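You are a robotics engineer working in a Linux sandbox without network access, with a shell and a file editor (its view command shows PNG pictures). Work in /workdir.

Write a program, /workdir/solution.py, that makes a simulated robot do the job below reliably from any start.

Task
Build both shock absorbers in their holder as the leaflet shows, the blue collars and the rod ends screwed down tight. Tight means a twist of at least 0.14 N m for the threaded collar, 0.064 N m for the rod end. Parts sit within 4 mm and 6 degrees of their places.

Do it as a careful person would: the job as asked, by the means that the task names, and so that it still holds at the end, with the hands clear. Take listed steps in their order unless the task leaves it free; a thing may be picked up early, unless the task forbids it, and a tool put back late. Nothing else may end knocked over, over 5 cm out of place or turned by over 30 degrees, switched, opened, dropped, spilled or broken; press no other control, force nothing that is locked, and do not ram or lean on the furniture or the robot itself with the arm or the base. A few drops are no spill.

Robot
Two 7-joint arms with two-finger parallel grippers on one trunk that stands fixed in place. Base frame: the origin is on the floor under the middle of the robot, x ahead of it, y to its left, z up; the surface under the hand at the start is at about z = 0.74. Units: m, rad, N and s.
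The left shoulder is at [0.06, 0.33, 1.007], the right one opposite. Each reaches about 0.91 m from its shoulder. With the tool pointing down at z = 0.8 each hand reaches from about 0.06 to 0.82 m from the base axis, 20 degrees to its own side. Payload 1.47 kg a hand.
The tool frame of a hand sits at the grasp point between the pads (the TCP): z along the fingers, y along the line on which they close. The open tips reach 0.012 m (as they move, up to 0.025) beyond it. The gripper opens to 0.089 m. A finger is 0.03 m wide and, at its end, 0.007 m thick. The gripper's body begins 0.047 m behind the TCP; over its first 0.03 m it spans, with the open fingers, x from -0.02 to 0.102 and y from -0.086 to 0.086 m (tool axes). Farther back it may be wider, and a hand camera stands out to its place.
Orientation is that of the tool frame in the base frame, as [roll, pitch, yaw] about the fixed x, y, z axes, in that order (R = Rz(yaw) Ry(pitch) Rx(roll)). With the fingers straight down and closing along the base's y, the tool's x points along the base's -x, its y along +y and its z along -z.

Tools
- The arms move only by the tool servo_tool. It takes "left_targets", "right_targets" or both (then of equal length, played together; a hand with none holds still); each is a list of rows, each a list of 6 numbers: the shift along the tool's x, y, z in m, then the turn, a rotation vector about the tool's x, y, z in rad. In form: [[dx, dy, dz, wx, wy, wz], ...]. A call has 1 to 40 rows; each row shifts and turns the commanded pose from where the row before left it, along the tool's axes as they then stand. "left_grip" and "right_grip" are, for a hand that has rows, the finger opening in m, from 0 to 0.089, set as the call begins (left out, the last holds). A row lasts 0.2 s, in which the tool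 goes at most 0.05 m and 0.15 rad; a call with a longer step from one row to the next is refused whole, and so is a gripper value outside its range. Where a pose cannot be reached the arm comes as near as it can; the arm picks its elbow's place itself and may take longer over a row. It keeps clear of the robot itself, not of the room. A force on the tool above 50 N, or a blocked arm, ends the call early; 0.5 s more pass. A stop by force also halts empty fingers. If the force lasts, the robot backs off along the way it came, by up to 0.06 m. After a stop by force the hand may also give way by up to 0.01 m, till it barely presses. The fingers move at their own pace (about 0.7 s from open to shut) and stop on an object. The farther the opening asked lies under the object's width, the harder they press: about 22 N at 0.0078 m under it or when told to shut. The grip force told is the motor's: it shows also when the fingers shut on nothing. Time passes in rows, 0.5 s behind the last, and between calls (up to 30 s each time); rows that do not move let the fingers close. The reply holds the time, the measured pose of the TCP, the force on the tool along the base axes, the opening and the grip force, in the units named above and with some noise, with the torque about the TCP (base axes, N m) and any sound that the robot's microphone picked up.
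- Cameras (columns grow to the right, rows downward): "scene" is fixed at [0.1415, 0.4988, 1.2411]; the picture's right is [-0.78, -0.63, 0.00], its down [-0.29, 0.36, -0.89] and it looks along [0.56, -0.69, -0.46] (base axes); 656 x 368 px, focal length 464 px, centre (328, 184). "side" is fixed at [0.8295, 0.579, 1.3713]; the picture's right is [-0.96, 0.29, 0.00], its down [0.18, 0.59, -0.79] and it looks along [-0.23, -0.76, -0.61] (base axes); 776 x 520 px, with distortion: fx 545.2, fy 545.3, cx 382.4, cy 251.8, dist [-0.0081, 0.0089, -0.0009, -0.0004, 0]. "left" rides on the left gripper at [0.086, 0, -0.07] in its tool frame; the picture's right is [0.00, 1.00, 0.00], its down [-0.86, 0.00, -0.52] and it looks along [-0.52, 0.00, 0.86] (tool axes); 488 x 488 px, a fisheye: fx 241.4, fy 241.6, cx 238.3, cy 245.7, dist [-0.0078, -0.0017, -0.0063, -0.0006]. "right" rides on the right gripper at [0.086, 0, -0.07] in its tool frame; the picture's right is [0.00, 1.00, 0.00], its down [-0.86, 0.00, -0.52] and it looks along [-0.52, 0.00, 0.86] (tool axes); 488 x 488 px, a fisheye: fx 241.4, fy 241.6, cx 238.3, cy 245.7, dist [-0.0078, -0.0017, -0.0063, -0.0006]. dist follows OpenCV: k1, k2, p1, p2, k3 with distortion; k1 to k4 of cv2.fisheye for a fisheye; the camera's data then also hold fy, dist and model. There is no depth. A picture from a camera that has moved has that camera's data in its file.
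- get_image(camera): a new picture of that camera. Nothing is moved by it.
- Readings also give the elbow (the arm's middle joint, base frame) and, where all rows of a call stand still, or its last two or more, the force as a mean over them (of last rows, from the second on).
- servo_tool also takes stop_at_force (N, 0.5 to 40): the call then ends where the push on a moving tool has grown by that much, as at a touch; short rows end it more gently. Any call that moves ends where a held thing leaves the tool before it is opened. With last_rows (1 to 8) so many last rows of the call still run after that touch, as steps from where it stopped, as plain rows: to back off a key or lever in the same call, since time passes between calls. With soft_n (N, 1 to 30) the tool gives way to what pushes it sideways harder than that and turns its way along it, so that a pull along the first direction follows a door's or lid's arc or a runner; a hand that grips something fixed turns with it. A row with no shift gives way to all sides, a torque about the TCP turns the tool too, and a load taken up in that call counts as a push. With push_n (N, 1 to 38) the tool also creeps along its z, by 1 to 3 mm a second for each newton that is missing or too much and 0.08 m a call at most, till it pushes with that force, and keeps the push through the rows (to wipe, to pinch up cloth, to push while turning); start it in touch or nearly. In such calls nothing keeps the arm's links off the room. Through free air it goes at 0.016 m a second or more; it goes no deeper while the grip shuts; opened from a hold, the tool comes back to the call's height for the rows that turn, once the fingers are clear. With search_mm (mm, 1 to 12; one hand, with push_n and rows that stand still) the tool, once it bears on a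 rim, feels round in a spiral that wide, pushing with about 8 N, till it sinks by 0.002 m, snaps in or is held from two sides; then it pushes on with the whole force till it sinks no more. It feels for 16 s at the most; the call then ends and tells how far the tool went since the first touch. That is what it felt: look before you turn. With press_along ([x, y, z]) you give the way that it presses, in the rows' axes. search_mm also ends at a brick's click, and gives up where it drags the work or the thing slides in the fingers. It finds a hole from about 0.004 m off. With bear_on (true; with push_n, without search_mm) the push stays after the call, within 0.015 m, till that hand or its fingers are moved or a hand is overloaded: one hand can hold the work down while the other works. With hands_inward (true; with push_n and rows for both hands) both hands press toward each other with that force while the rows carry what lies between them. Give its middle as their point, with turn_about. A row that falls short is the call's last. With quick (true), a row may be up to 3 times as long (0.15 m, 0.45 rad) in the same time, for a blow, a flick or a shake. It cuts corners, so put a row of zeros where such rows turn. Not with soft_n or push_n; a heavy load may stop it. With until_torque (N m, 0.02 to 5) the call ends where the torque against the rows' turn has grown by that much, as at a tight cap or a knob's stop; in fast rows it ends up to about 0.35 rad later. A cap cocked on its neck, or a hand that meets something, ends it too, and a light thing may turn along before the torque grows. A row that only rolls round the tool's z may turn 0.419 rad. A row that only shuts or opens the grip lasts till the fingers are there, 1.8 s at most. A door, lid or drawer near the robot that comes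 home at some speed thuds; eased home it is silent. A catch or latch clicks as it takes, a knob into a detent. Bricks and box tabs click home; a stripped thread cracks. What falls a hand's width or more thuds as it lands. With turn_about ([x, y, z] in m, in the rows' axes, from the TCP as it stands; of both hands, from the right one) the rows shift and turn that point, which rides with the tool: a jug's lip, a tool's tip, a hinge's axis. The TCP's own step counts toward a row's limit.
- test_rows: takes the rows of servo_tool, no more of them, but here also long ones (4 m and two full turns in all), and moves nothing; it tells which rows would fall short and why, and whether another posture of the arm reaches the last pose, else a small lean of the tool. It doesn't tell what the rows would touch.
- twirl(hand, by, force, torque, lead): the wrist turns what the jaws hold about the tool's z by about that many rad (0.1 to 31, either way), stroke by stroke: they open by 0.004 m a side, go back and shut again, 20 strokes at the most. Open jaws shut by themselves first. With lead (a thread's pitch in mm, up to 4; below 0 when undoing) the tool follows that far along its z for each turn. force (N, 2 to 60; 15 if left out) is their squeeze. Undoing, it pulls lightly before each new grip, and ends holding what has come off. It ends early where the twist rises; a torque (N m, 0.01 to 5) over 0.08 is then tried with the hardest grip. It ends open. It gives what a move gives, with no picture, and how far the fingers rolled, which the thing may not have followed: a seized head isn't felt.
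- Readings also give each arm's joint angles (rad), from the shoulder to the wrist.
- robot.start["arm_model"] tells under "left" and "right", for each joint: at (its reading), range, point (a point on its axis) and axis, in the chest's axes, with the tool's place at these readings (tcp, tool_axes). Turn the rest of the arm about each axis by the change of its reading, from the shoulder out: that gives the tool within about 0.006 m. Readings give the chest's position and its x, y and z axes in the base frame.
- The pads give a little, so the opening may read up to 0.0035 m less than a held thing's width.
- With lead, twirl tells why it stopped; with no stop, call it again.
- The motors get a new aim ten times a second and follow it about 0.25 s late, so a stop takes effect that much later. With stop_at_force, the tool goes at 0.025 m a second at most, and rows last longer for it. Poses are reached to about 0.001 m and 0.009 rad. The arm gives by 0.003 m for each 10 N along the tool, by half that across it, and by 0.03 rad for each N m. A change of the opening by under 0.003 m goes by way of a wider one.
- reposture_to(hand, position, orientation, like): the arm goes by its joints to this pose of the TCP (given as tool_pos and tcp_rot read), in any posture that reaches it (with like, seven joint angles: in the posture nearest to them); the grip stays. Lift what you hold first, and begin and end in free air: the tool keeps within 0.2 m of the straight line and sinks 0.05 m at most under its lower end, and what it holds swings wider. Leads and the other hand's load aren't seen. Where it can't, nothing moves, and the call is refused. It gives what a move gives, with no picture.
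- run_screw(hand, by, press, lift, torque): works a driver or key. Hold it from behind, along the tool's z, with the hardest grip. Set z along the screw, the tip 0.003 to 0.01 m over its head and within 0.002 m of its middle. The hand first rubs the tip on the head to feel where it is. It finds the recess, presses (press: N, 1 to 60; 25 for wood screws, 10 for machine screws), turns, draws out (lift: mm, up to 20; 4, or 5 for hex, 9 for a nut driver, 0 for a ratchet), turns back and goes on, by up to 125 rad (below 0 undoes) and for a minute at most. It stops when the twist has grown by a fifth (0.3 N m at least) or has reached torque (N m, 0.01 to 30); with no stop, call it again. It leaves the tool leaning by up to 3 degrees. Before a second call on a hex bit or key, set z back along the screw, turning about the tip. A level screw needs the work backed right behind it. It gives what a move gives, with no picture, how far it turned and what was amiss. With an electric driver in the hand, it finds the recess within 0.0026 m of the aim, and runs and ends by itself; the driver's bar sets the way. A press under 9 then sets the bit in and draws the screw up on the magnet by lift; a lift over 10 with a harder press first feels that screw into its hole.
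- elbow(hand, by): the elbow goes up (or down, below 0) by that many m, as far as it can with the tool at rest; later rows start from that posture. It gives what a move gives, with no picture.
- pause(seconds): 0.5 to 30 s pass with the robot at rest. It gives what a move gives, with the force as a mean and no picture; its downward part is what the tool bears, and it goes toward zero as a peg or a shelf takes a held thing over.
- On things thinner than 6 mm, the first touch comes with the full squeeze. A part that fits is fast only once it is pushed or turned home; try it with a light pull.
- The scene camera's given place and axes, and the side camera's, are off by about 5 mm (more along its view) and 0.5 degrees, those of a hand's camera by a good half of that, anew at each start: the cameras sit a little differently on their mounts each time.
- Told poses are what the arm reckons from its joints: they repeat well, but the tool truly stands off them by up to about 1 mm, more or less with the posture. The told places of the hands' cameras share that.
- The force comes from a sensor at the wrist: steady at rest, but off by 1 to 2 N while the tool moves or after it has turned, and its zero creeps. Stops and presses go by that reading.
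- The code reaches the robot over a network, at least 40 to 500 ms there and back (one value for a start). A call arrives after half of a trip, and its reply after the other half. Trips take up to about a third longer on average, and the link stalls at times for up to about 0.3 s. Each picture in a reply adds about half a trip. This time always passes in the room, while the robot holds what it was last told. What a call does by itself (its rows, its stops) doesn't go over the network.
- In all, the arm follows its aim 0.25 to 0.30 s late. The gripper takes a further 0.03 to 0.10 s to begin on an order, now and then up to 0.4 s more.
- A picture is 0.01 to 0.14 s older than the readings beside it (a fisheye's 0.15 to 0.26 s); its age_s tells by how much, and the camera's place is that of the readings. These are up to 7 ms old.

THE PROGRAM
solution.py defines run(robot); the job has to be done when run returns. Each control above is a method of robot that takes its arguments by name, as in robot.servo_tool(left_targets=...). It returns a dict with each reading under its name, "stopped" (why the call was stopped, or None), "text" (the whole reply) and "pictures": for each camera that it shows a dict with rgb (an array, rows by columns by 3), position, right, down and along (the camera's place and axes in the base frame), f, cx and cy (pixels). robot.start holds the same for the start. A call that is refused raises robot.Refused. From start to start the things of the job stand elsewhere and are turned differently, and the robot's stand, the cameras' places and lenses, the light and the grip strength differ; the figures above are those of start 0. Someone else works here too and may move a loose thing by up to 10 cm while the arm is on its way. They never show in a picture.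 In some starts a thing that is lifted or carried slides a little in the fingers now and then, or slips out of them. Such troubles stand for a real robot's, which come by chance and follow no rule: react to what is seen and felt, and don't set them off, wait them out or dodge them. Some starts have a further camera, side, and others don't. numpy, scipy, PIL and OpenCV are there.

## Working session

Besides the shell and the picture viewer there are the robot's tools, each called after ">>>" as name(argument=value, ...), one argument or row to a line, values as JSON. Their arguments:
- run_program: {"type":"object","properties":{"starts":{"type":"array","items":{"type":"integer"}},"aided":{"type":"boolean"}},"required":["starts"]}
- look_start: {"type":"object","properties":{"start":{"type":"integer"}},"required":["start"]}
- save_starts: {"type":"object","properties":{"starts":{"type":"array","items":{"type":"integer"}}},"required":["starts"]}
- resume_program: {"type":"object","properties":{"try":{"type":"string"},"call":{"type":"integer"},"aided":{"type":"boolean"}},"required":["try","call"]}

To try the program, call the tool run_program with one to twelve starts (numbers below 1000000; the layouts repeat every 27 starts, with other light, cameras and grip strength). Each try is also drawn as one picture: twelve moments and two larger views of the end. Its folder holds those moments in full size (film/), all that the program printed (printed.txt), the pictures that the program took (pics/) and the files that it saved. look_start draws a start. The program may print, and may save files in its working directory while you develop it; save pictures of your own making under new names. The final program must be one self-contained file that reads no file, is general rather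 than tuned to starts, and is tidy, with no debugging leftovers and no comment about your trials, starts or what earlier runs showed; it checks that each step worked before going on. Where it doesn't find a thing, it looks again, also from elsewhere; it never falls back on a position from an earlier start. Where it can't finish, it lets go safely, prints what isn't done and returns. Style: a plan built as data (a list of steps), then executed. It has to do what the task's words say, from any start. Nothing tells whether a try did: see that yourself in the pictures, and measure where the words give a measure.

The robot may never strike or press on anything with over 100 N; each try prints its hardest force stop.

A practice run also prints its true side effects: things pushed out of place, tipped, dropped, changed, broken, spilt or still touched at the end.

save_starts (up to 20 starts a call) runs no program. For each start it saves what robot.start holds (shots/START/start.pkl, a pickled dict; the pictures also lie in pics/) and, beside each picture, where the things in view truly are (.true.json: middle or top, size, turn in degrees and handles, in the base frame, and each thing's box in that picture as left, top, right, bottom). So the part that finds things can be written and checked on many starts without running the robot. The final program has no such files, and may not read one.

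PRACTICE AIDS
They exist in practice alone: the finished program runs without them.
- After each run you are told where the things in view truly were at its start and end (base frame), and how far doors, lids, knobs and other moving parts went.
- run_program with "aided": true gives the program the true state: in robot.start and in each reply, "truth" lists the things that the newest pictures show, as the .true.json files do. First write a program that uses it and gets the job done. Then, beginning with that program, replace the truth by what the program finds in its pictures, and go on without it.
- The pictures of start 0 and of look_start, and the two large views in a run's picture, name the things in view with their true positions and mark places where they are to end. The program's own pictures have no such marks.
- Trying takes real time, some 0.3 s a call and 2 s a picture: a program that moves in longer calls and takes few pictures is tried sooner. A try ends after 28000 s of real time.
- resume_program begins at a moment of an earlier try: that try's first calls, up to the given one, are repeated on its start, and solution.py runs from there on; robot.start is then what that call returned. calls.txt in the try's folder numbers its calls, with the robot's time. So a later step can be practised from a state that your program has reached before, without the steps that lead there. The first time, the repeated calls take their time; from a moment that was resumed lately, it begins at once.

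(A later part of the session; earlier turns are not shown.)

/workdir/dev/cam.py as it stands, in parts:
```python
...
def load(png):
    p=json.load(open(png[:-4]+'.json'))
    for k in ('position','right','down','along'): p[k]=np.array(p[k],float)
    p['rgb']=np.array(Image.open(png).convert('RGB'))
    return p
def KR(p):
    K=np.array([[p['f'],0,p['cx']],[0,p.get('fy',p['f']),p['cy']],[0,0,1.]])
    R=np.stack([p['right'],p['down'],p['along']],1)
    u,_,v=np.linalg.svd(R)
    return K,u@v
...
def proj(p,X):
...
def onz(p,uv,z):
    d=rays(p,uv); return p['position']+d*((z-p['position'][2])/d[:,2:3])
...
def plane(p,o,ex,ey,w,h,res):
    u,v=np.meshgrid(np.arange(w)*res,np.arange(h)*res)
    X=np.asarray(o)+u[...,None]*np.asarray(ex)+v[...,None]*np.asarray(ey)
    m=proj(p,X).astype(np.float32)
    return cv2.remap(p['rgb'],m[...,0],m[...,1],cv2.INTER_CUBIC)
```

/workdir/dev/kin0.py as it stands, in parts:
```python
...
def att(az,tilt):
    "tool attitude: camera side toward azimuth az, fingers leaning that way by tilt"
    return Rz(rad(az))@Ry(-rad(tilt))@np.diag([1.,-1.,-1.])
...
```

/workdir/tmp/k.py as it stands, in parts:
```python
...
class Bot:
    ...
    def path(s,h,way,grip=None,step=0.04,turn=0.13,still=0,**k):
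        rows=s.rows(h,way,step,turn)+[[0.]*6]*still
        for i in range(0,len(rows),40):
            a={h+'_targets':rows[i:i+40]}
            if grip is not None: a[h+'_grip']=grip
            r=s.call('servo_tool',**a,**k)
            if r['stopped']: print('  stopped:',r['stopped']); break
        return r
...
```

```bash
cd /workdir; head -22 runs/005_start0/printed.txt | cut -c1-190; cat >> dev/cam.py <<'E'
def sheet(ims,n,path,scale=1):
    ims=[np.asarray(i) for i in ims]
    h=max(i.shape[0] for i in ims); w=max(i.shape[1] for i in ims)
    W=np.zeros((h*((len(ims)+n-1)//n),w*n,3),np.uint8)
    for k,i in enumerate(ims):
        if i.ndim==2: i=np.dstack([i]*3)
        W[k//n*h:k//n*h+i.shape[0],k%n*w:k%n*w+i.shape[1]]=i
    if scale!=1: W=cv2.resize(W,None,fx=scale,fy=scale,interpolation=cv2.INTER_CUBIC if scale>1 else cv2.INTER_AREA)
    Image.fromarray(W).save(path)
E
python3 -c "
import sys,pickle; sys.path.insert(0,'dev')
from cam import *
L=pickle.load(open('runs/005_start0/log.pkl','rb'))
sheet([l['pic']['rgb'] for l in L[:16]],4,'tmp/a.png')
sheet([l['pic']['rgb'][:488,:488] for l in L[18:30]],4,'tmp/b.png')
"
```

```text
 t 4.0 p [0.4199, 0.2201, 1.0] r [-3.14, -0.002, -0.002] F [-1.2, -1.6, 3.3] T [0.26, -0.15, 0.0] w 0.0889 0.0 q [0.269, -0.335, 0.026, 2.285, 0.007, 1.192, 0.288]
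 t 8.1 p [0.48, -0.2497, 0.9805] r [-3.14, 0.0, 0.002] F [0.8, -2.3, -2.7] T [0.34, 0.1, -0.01] w 0.0889 0.0 q [0.159, -0.147, 0.028, 2.162, 0.007, 1.124, 0.182]
sv t 9.4 p [0.4798, -0.2498, 0.9801] r [-3.14, 0.0, 0.0] F [0.6, -2.3, -2.7] T [0.34, 0.06, -0.02] w 0.0889 0.1 q [0.157, -0.148, 0.03, 2.164, 0.007, 1.124, 0.183]
rot t 15.1 p [0.6204, -0.1201, 0.8795] r [-3.14, 0.0, 0.0] F [0.6, -2.5, -2.6] T [0.35, 0.05, -0.04] w 0.0889 0.0 q [0.278, 0.513, 0.098, 1.604, -0.054, 1.026, 0.393]
rot t 20.3 p [0.6206, -0.1199, 0.8794] r [-3.14, 0.0, 1.396] F [0.4, -1.8, -2.3] T [0.25, 0.06, -0.02] w 0.0889 0.1 q [0.091, 0.538, 0.333, 1.595, -0.195, 1.044, -0.918]
rot t 25.4 p [0.6205, -0.1193, 0.8797] r [3.138, -0.005, 2.794] F [0.1, -0.4, -0.5] T [0.06, 0.03, 0.0] w 0.0889 0.1 q [-0.098, 0.586, 0.578, 1.588, -0.346, 1.073, -2.224]
rot t 34.9 p [0.6195, -0.1193, 0.88] r [3.142, 0.0, -1.394] F [0.4, -1.7, -2.3] T [0.24, 0.05, -0.02] w 0.0889 0.0 q [0.478, 0.513, -0.145, 1.602, 0.082, 1.031, 1.705]
v t 40.5 p [0.6404, -0.1001, 0.8302] r [3.14, 0.005, 0.0] F [0.5, -2.2, -2.9] T [0.31, 0.07, -0.04] w 0.0889 0.0 q [0.312, 0.668, 0.086, 1.497, -0.065, 0.983, 0.414]
v t 43.5 p [0.6798, -0.0659, 0.83] r [-3.14, -0.702, -0.004] F [0.7, -1.9, -3.0] T [0.23, -0.23, 0.17] w 0.0889 0.0 q [0.871, 0.665, -0.538, 1.897, -0.572, 0.031, 1.108]
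v t 47.1 p [0.6802, -0.0663, 0.8301] r [-3.136, -0.696, 1.047] F [0.3, -1.6, -2.7] T [0.41, -0.1, 0.08] w 0.0889 0.2 q [-0.579, 1.051, 1.031, 1.784, -0.801, 0.321, -0.374]
v t 51.3 p [0.6798, -0.1454, 0.8402] r [-3.141, -0.705, -0.436] F [1.1, -1.9, -2.6] T [0.09, -0.13, 0.09] w 0.0889 0.1 q [1.016, 0.668, -0.731, 1.915, -0.475, 0.272, 1.372]
v t 54.6 p [0.6799, -0.1058, 0.8995] r [3.14, -0.697, 0.351] F [0.6, -1.8, -3.0] T [0.31, -0.22, 0.16] w 0.0889 0.1 q [0.148, 0.421, 0.152, 2.018, -0.475, 0.016, 0.386]
v t 57.4 p [0.6796, -0.2749, 0.8599] r [-3.138, -0.515, 0.0] F [0.6, -1.9, -3.1] T [0.25, -0.16, 0.11] w 0.0889 0.1 q [-0.028, 0.398, 0.098, 2.065, -0.354, 0.176, 0.386]
v t 59.6 p [0.6799, -0.2756, 0.8097] r [-3.14, -0.527, -0.009] F [0.7, -2.0, -3.0] T [0.25, -0.13, 0.12] w 0.0889 0.1 q [0.072, 0.51, -0.026, 2.068, -0.421, 0.04, 0.476]
v t 64.1 p [0.6807, -0.2756, 0.8103] r [-3.14, 0.175, -1.567] F [0.2, -1.8, -2.2] T [0.32, 0.01, -0.03] w 0.0889 0.1 q [0.058, 0.684, -0.03, 1.541, 0.241, 0.923, 1.457]
v t 66.3 p [0.6793, -0.2748, 0.8595] r [-3.138, 0.173, -1.567] F [0.5, -1.4, -2.2] T [0.26, 0.07, 0.0] w 0.0889 0.1 q [0.063, 0.611, -0.038, 1.511, 0.229, 1.023, 1.478]
v t 70.7 p [0.6795, -0.4002, 0.8604] r [3.14, -0.002, -0.003] F [0.6, -2.2, -2.9] T [0.3, 0.07, -0.03] w 0.0889 0.1 q [-0.209, 0.623, 0.127, 1.487, -0.089, 1.035, -0.056]
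v t 75.2 p [0.6803, -0.3997, 0.8001] r [3.136, 0.258, -1.574] F [0.4, -1.7, -2.0] T [0.31, 0.05, -0.01] w 0.0889 0.0 q [-0.148, 0.752, -0.059, 1.449, 0.346, 1.025, 1.187]
v t 77.4 p [0.6796, -0.4007, 0.8601] r [-3.14, 0.009, -1.571] F [0.5, -1.6, -2.1] T [0.23, 0.06, -0.02] w 0.0889 0.1 q [0.021, 0.628, -0.18, 1.482, 0.133, 1.042, 1.379]
v t 81.8 p [0.4999, -0.4203, 0.8806] r [3.133, -0.176, 0.002] F [0.7, -2.3, -3.0] T [0.33, 0.01, 0.04] w 0.0889 0.1 q [-0.14, -0.051, -0.072, 2.421, 0.044, 0.597, -0.246]
w t 84.3 p [0.5001, -0.4203, 0.8806] r [3.133, -0.174, 0.002] F [0.7, -2.3, -3.0] T [0.35, 0.0, 0.03] w 0.0889 0.1 q [-0.14, -0.051, -0.072, 2.421, 0.044, 0.599, -0.246]
w t 86.9 p [0.5001, -0.4203, 0.8806] r [3.133, -0.174, 0.002] F [0.7, -2.2, -3.2] T [0.32, 0.0, 0.03] w 0.0601 0.0 q [-0.14, -0.051, -0.072, 2.421, 0.044, 0.599, -0.246]
```

View /workdir/tmp/a.png

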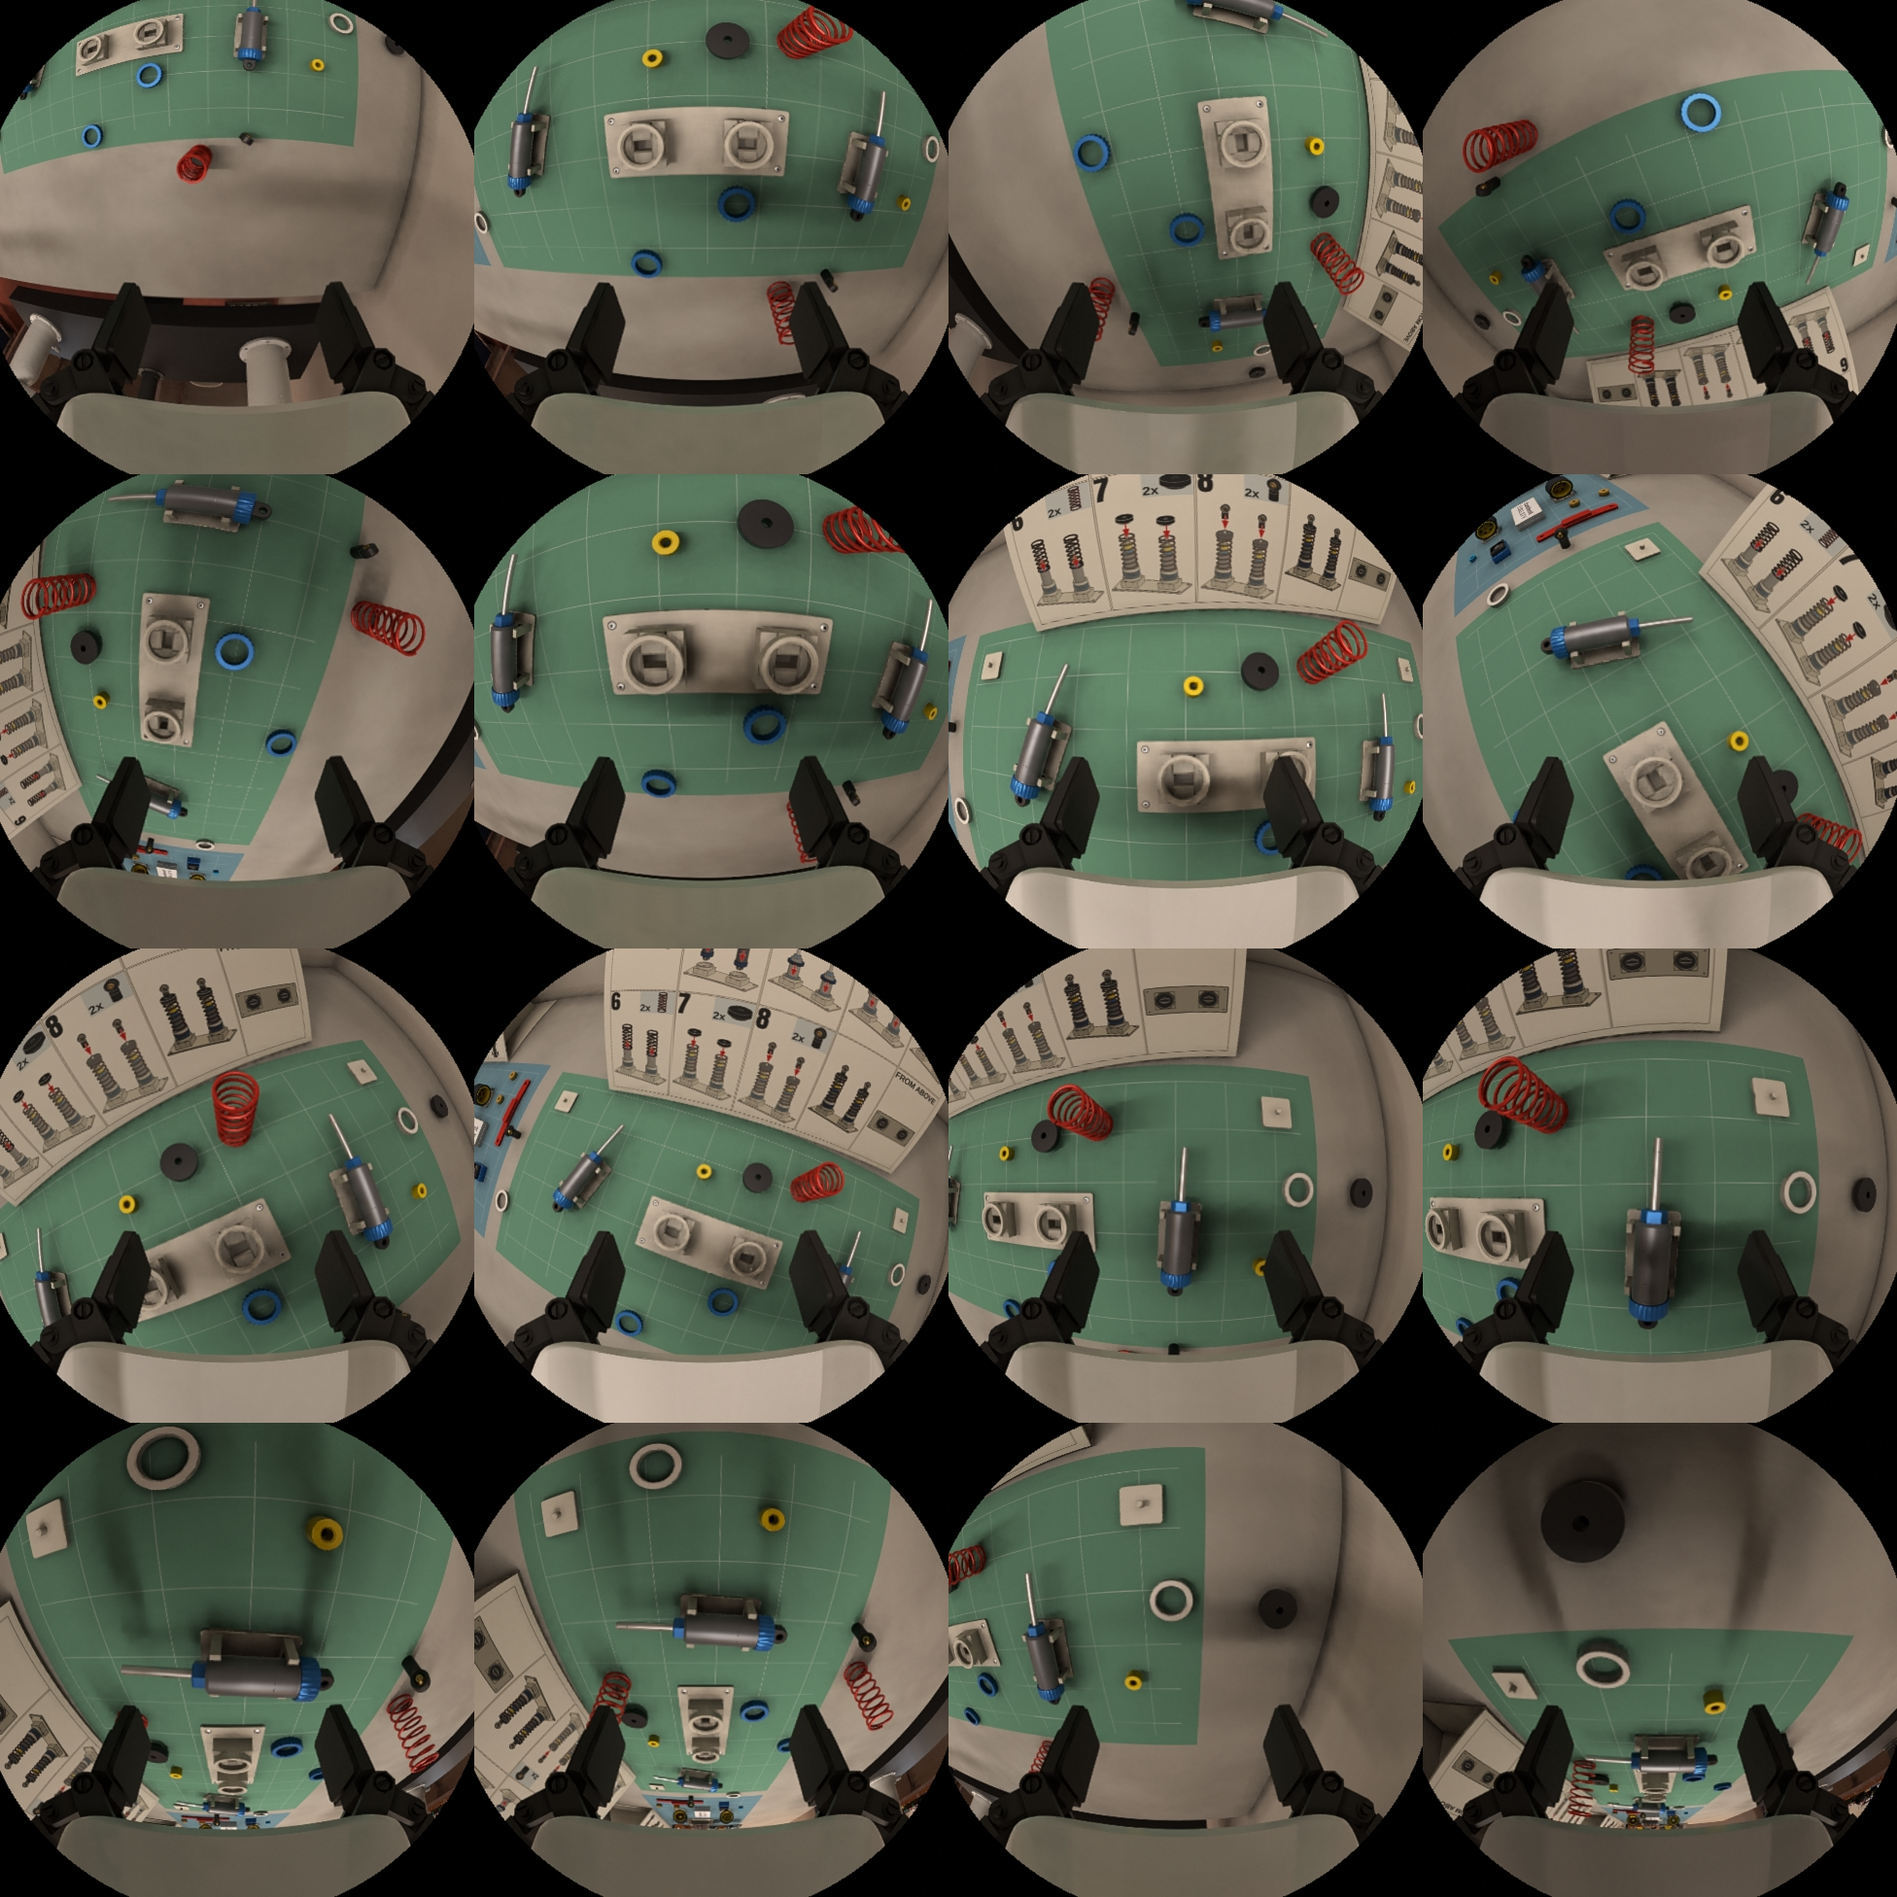

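View /workdir/tmp/b.png

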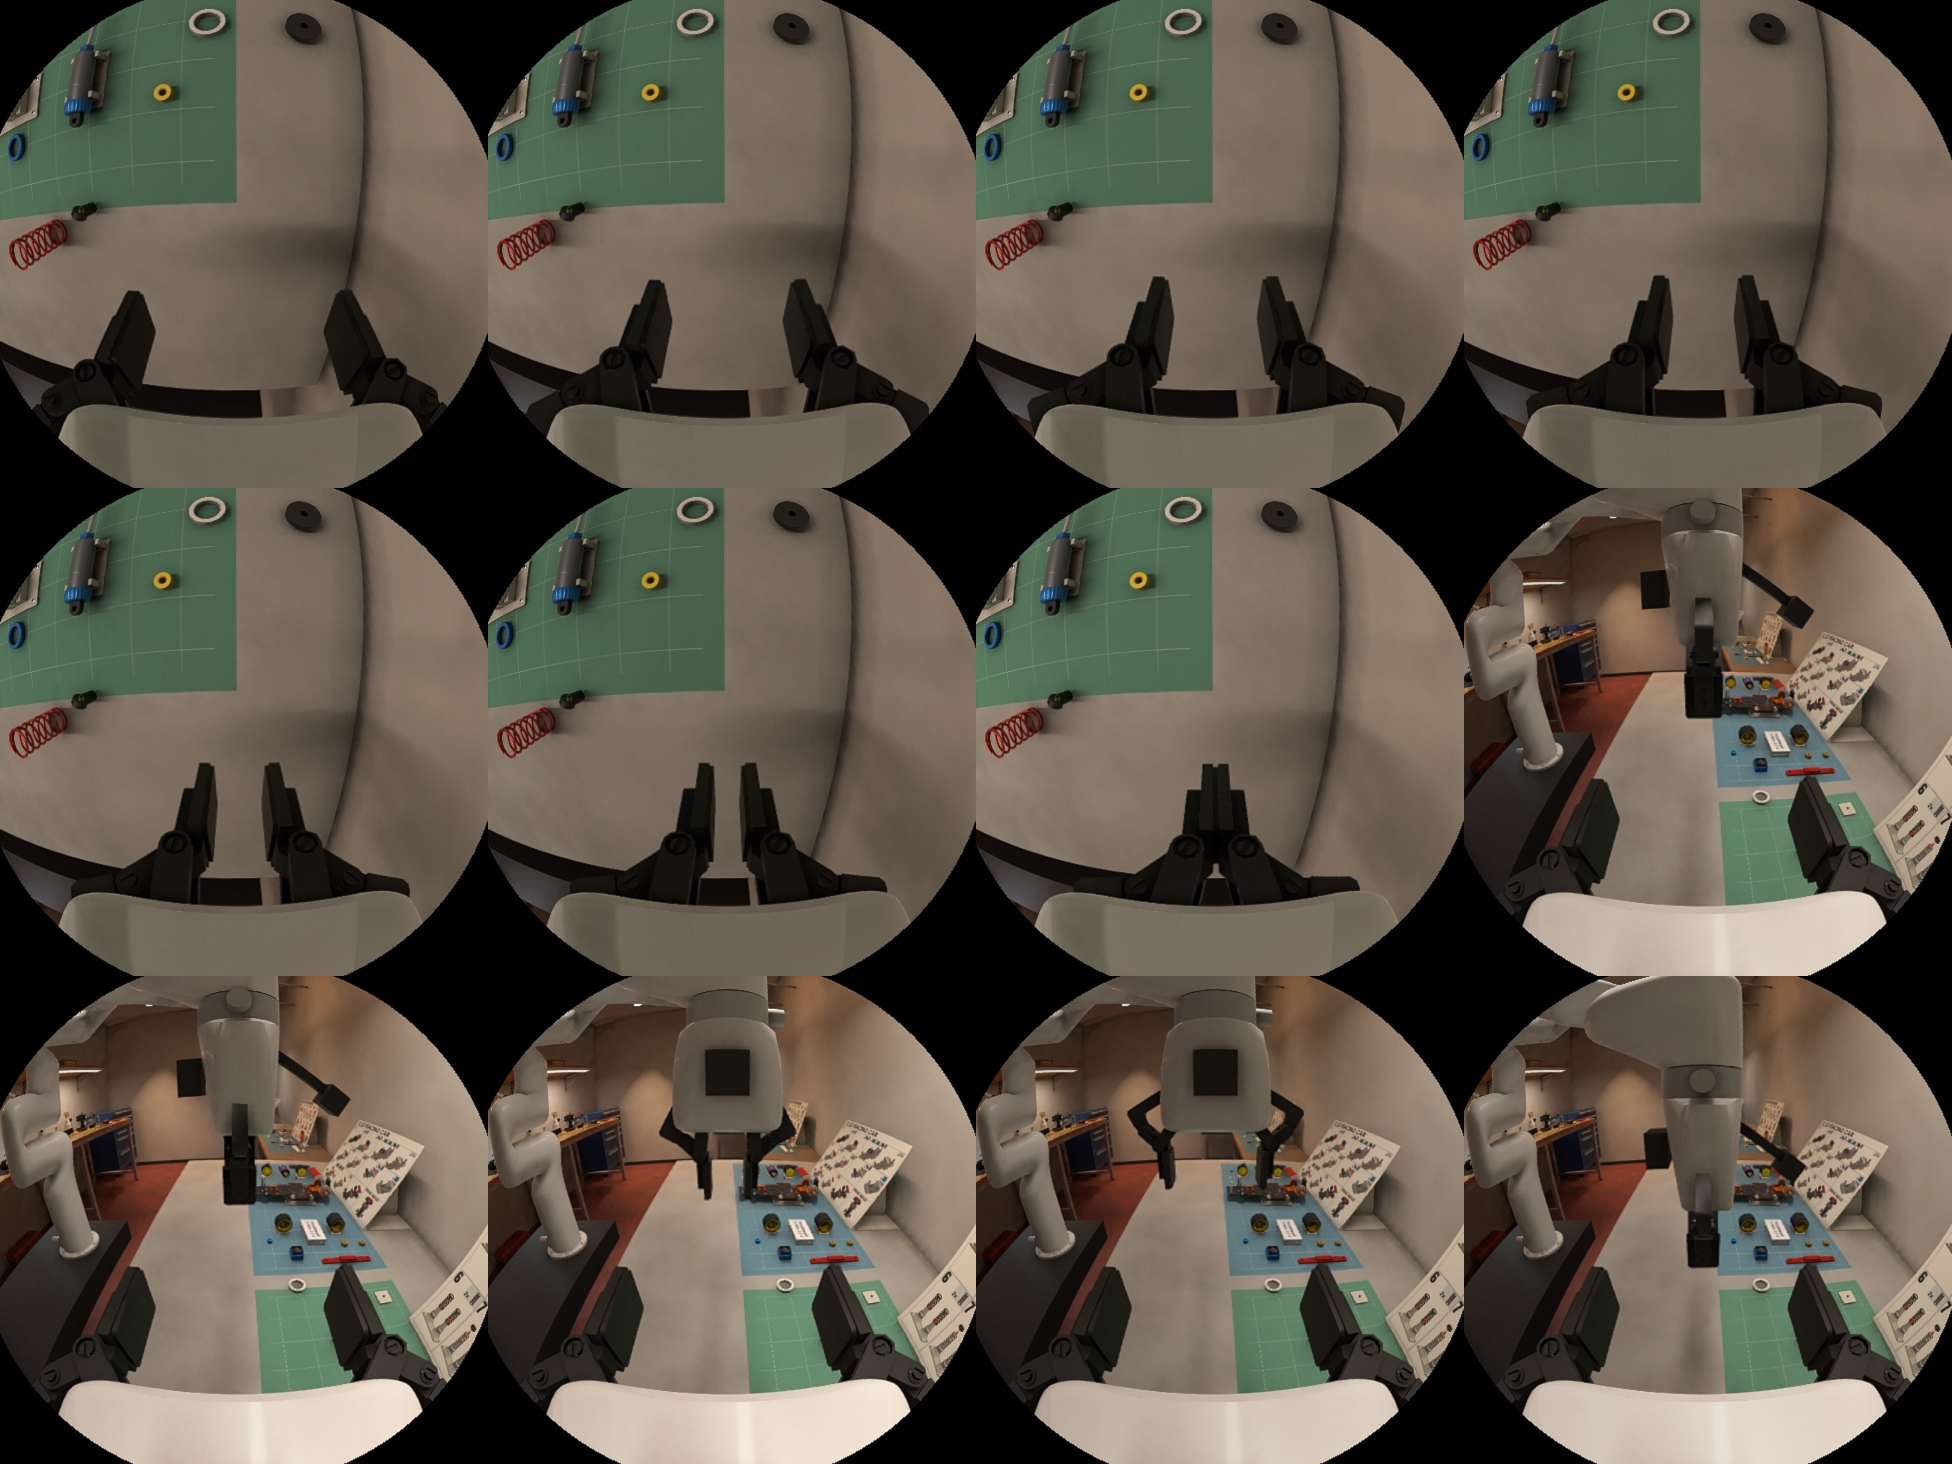

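```bash
cd /workdir; cat > dev/ba.py <<'E'
import sys,pickle; sys.path.insert(0,'dev')
from cam import *
from scipy.spatial.transform import Rotation as Rot
from scipy.optimize import least_squares
from scipy.ndimage import map_coordinates,gaussian_filter1d
def adj(p,c,extra=None):
    K,R=KR(p); q=dict(p); R2=R@Rot.from_rotvec(c[3:6]).as_matrix()
    q['position']=p['position']+R@c[:3]+(0 if extra is None else extra); q['right'],q['down'],q['along']=R2.T; return q
def gridpts(g):
    X=[];T=[]
    for i in range(-4,4):
        for v in np.arange(-7,7,0.1):
            if 0.15<v%1<0.85: X.append((i,v));T.append((0,1))
    for j in range(-7,8):
        for v in np.arange(-4,3,0.1):
            if 0.15<v%1<0.85: X.append((v,j));T.append((1,0))
    return np.array(X),np.array(T)
def world(G,g):
    c,s=np.cos(g[2]),np.sin(g[2]); return np.c_[g[0]+g[4]*(c*G[:,0]-s*G[:,1]),g[1]+g[4]*(s*G[:,0]+c*G[:,1]),np.full(len(G),g[3])]
def ba(P,g0):
    G,T=gridpts(None); x=np.r_[np.zeros(6),g0]
    for R in (8,4,2,2):
        obs=[]
        for p in P:
            q=adj(p,x); uv=proj(q,world(G,x[6:])); t=proj(q,world(G+0.01*T,x[6:]))-uv; n=np.c_[-t[:,1],t[:,0]]; n/=np.linalg.norm(n,axis=1,keepdims=True)
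            s=np.arange(-R-3,R+3.01,0.25); S=uv[:,None]+s[None,:,None]*n[:,None]
            rgb=p['rgb'].astype(float); f=lambda im: map_coordinates(im,[S[...,1],S[...,0]],order=1)
            I=f(rgb.mean(2)); green=f(rgb[...,1]/(1+np.maximum(rgb[...,0],rgb[...,2]))).min(1)>1.03
            r=(-gaussian_filter1d(I,4,axis=1,order=2)*16)[:,11:-11]; k=r[:,1:-1].argmax(1)+1; i=np.arange(len(k))
            d=s[11:-11][k]+0.25*0.5*(r[i,k-1]-r[i,k+1])/(r[i,k-1]-2*r[i,k]+r[i,k+1]-1e-9)
            ok=green&(r[i,k]>1.5)&(np.hypot(uv[:,0]-238,uv[:,1]-245)<232)&(np.abs(d)<R)
            obs.append((G[ok],uv[ok]+d[ok,None]*n[ok],n[ok]))
        def res(x): return [((proj(adj(p,x),world(g,x[6:]))-u)*n).sum(1) for p,(g,u,n) in zip(P,obs)]
        x=least_squares(lambda x:np.concatenate(res(x)),x,loss='cauchy',f_scale=R/5,x_scale=1e-3).x
        print(R,(x*1000).round(2))
    for p,(g,u,n),r in zip(P,obs,res(x)):
        f=lambda e:((proj(adj(p,x+np.r_[0,0,0,e[3:],np.zeros(5)],e[:3]),world(g,x[6:]))-u)*n).sum(1)
        o=least_squares(f,np.zeros(6),loss='cauchy',f_scale=.3,x_scale=1e-3)
        print(len(r),np.median(np.abs(r)).round(2),(o.x*1000).round(2),np.median(np.abs(o.fun)).round(2))
    return x
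if __name__=='__main__':
    L=pickle.load(open('runs/005_start0/log.pkl','rb'))
    P=[l['pic'] for l in L[:18]]
    p=load('runs/004_start0/pics/032_right.png'); a=onz(p,[(44+665/4,40+783/4),(44+1112/4,40+785/4)],.74); print(a)
    x=ba(P,[a[0,0],a[0,1],np.arctan2(-(a[1,0]-a[0,0]),a[1,1]-a[0,1]),0.74,0.05])
    np.save('tmp/cal0r.npy',x)
    for l in L[:3]:
        R=Rot.from_euler('xyz',l['rd']['right_tcp_rot']).as_matrix(); K,C=KR(l['pic']); print((R.T@(l['pic']['position']-l['rd']['right_tool_pos'])).round(4),(R.T@C).round(4).T.tolist())
E
python3 dev/ba.py
```

```text
[[ 0.72292779 -0.1201913   0.74      ]
 [ 0.72294351 -0.0168949   0.74      ]]
8 [ 2.0000e-02 -1.5600e+00  3.4600e+00 -3.8300e+00 -5.1000e-01  2.9200e+00
  7.2040e+02 -1.2003e+02  5.3000e-01  7.4098e+02  4.9990e+01]
4 [ 5.0000e-02 -1.6000e+00  3.4900e+00 -3.9400e+00 -6.3000e-01  2.9900e+00
  7.2041e+02 -1.2004e+02  5.1000e-01  7.4094e+02  5.0000e+01]
2 [ 5.0000e-02 -1.6300e+00  3.5100e+00 -4.0300e+00 -6.7000e-01  3.0200e+00
  7.2042e+02 -1.2005e+02  5.0000e-01  7.4090e+02  5.0000e+01]
2 [ 6.0000e-02 -1.6300e+00  3.5000e+00 -4.0400e+00 -6.7000e-01  3.0100e+00
  7.2042e+02 -1.2005e+02  5.1000e-01  7.4091e+02  5.0000e+01]
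278 0.22 [-0.1  -0.05  1.    0.44  0.33  1.13] 0.14
509 0.23 [-0.37 -0.47 -0.11  0.16 -1.63 -0.86] 0.15
444 0.2 [ 0.12 -0.59  0.16  2.3  -0.92 -0.92] 0.18
535 0.19 [ 0.43 -0.73  0.23  2.55  1.85  0.96] 0.12
477 0.17 [ 0.27 -0.24  0.01 -0.62  1.2  -0.72] 0.14
426 0.19 [-0.17 -0.26  0.05  1.18 -1.49 -0.54] 0.13
480 0.25 [-0.65 -0.53 -0.51  3.13 -1.66  1.02] 0.14
432 0.3 [ 0.03 -1.18 -0.14  4.86 -0.99  0.76] 0.07
471 0.17 [-0.47 -0.35 -0.33  2.19 -1.22  0.97] 0.11
605 0.24 [-0.95 -0.8  -0.28  3.7  -2.21  0.73] 0.12
478 0.25 [-0.62 -0.4  -0.42  2.85 -2.73  0.12] 0.19
314 0.17 [-0.32 -0.47 -0.08  1.17 -2.42  0.37] 0.17
506 0.22 [ 0.39 -0.38 -0.14 -0.81  1.75  0.1 ] 0.16
530 0.26 [ 0.35 -0.44  0.16 -1.57  1.67 -0.59] 0.15
322 0.2 [-0.85 -0.68  0.66  4.26 -1.24 -0.76] 0.16
308 0.23 [ 0.57 -0.37 -0.16 -1.45  2.05 -1.06] 0.16
395 0.22 [ 0.42 -0.17 -0.42 -2.07  1.94 -0.6 ] 0.16
168 0.25 [-0.89 -0.94  0.09  3.83 -4.57 -1.02] 0.12
[ 0.0869 -0.0006 -0.0706] [[0.0005, 1.0, -0.0015], [-0.8558, -0.0003, -0.5172], [-0.5172, 0.0015, 0.8558]]
[ 0.0869 -0.0015 -0.0702] [[0.0007, 1.0, -0.0021], [-0.8558, -0.0005, -0.5174], [-0.5174, 0.0022, 0.8558]]
[ 0.0868  0.0005 -0.0707] [[0.0002, 1.0, 0.0003], [-0.8546, 0.0003, -0.5193], [-0.5193, -0.0001, 0.8546]]
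```

```bash
cd /workdir; cat >> dev/cam.py <<'E'
def ruled(p,o,ex,ey,u0,u1,v0,v1,k=10,gain=1,tick=5):
    "rectified view, mm ranges, k px per mm"
    ex=np.array(ex,float);ey=np.array(ey,float)
    im=plane(p,np.array(o)+ex*u0/1e3+ey*v0/1e3,ex,ey,int((u1-u0)*k),int((v1-v0)*k),1e-3/k)
    im=(255*(im/255.)**(1/gain)).astype(np.uint8)
    for u in range(int(np.ceil(u0/tick))*tick,u1,tick):
        x=int(round((u-u0)*k))
        if u%(2*tick)==0: cv2.putText(im,str(u),(x-8,12),0,0.4,(255,255,0))
        for v in range(int(np.ceil(v0/tick))*tick,v1,tick):
            y=int(round((v-v0)*k)); cv2.drawMarker(im,(x,y),(255,0,255),0,5 if (u%(2*tick)==0 and v%(2*tick)==0) else 2)
            if v%(2*tick)==0 and u<u0+tick: cv2.putText(im,str(v),(0,y+4),0,0.4,(255,255,0))
    return im
E
python3 -c "
import sys,pickle; sys.path.insert(0,'dev')
from ba import *
L=pickle.load(open('runs/005_start0/log.pkl','rb')); x=np.load('tmp/cal0r.npy')
P=[adj(l['pic'],x) for l in L[:30]]
for l in L[17:25]:
    R=Rot.from_euler('xyz',l['rd']['right_tcp_rot']).as_matrix(); print((R.T@(l['pic']['position']-l['rd']['right_tool_pos'])).round(4),l['pic']['position'],l['pic']['age_s'])
a=np.radians(-4); ex=[np.cos(a),np.sin(a),0]; ey=[np.sin(a),-np.cos(a),0]
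ims=[ruled(P[i],[0.683,-0.274,0.7625],ex,ey,-75,75,-25,25,gain=1.4) for i in (11,12)]
ims.append(ruled(P[5],[0.677,-0.106,0.768],[0,-1,0],[-1,0,0],-80,80,-35,35))
Image.fromarray(np.vstack([np.pad(i,((0,0),(0,1600-i.shape[1]),(0,0))) for i in ims])).save('tmp/a.png')
o=L[26]['rd']['left_tool_pos']
sheet([ruled(P[26],o,[1,0,0],[0,0,-1],-90,120,-190,40,k=4,gain=1.5,tick=10),ruled(P[27],o,[1,0,0],[0,0,-1],-100,100,-190,40,k=4,gain=1.5,tick=10)],2,'tmp/b.png')
"
```

```text
[ 0.0874  0.0001 -0.0705] [ 0.5736 -0.4196  0.9653] 0.192
[ 0.0871  0.0001 -0.0707] [ 0.5736 -0.4196  0.9653] 0.19
[ 0.0871  0.0002 -0.0707] [ 0.5736 -0.4197  0.9653] 0.187
[ 0.0871  0.0002 -0.0707] [ 0.5736 -0.4197  0.9653] 0.17
[ 0.0871  0.0002 -0.0707] [ 0.5736 -0.4197  0.9653] 0.181
[ 0.0871  0.0001 -0.0707] [ 0.5736 -0.4196  0.9653] 0.201
[ 0.0871  0.0002 -0.0707] [ 0.5736 -0.4197  0.9653] 0.198
[ 0.0871  0.0002 -0.0707] [ 0.5736 -0.4197  0.9653] 0.185
```

View /workdir/tmp/a.png

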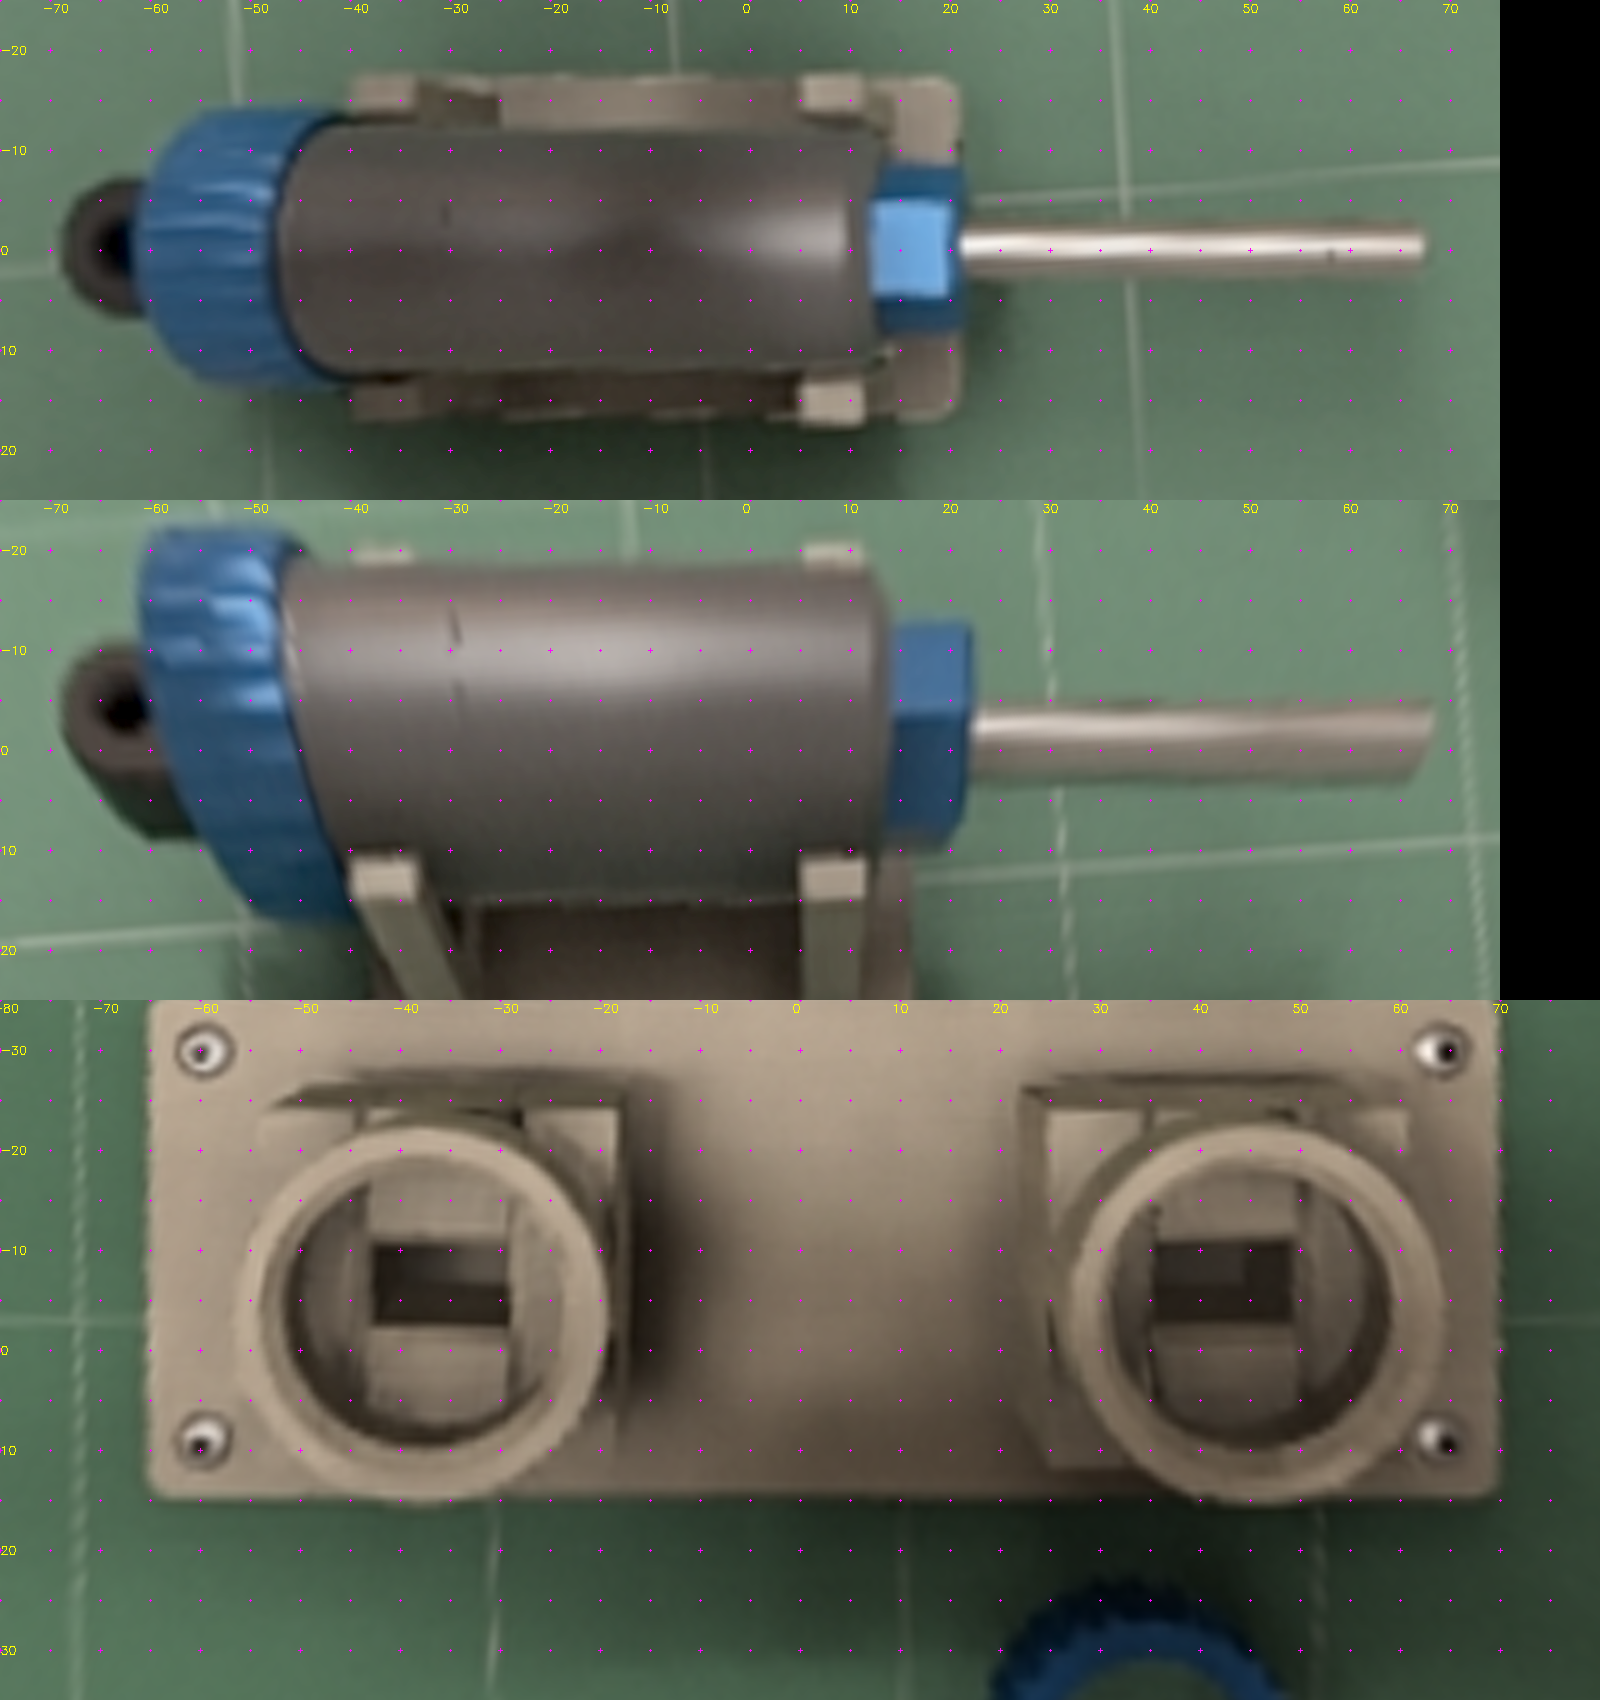

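View /workdir/tmp/b.png

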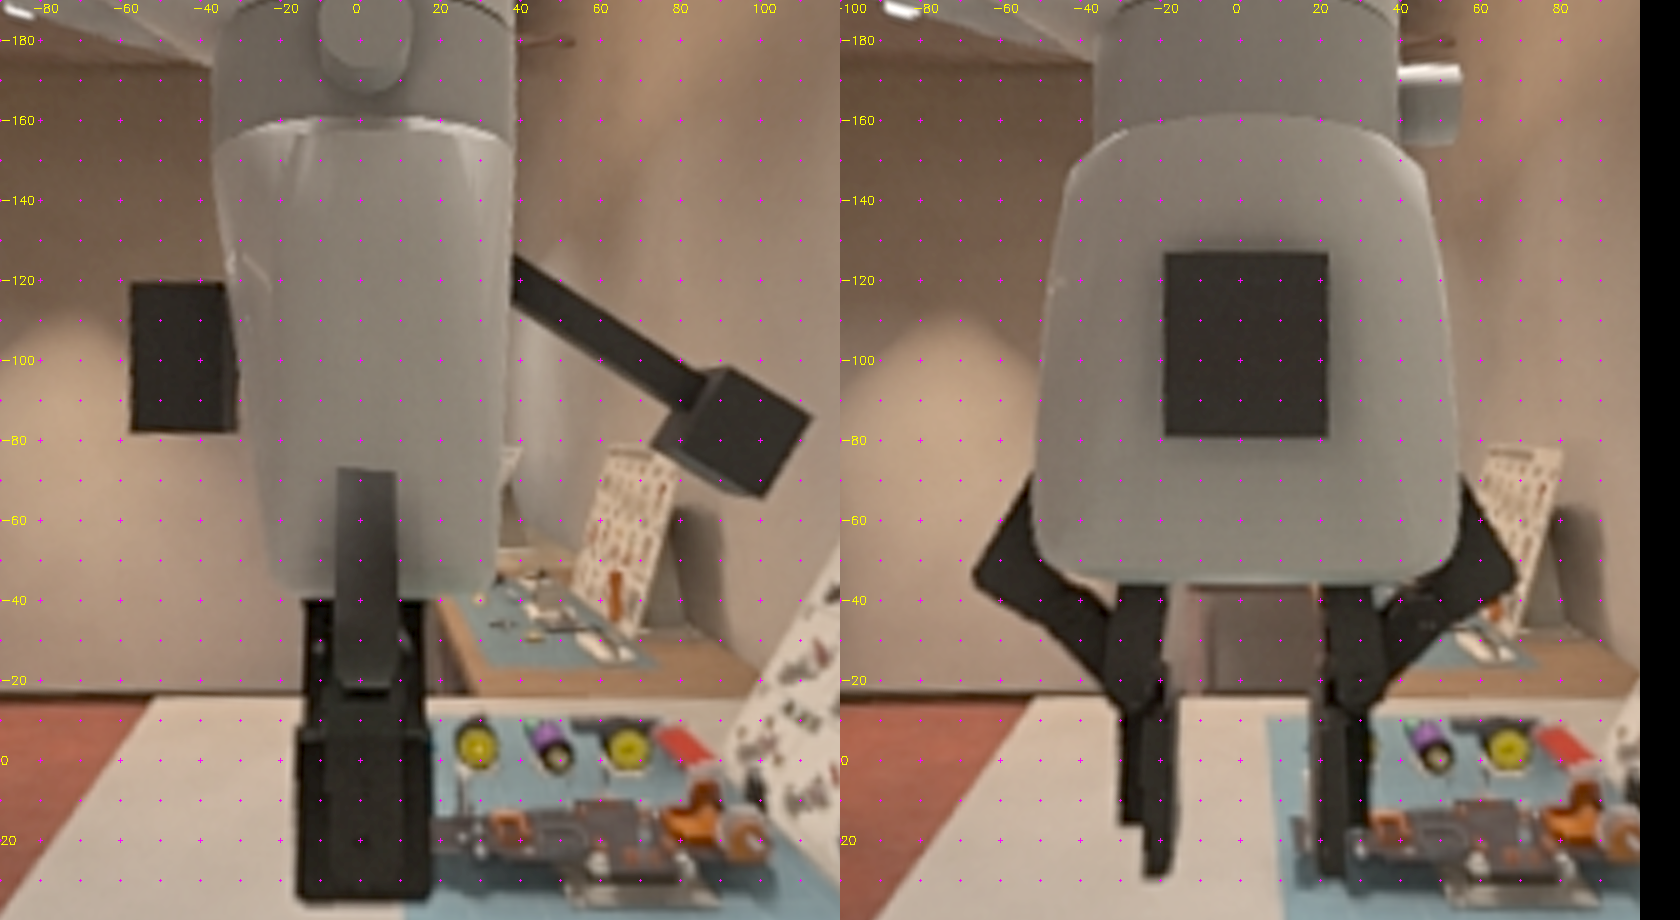

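```bash
cd /workdir
python3 -c "
import sys,pickle; sys.path.insert(0,'dev')
from cam import *
ims=[]
for s in range(27):
    p=load(f'shots/{s}/pics/000_side.png')
    im=plane(p,[1.0,0.4,0.74],[0,-1,0],[-1,0,0],400,260,0.0027)
    for x in np.arange(0.4,1.0,0.1):
        for y in np.arange(-0.6,0.4,0.1): cv2.drawMarker(im,(int((0.4-y)/.0027),int((1-x)/.0027)),(255,0,255),0,7 if abs(x-.6)+abs(y)<.01 else 2)
    cv2.putText(im,str(s),(5,250),0,0.6,(255,255,0)); ims.append(im)
sheet(ims,4,'tmp/a.png')
"
```

```text
(no output)
```

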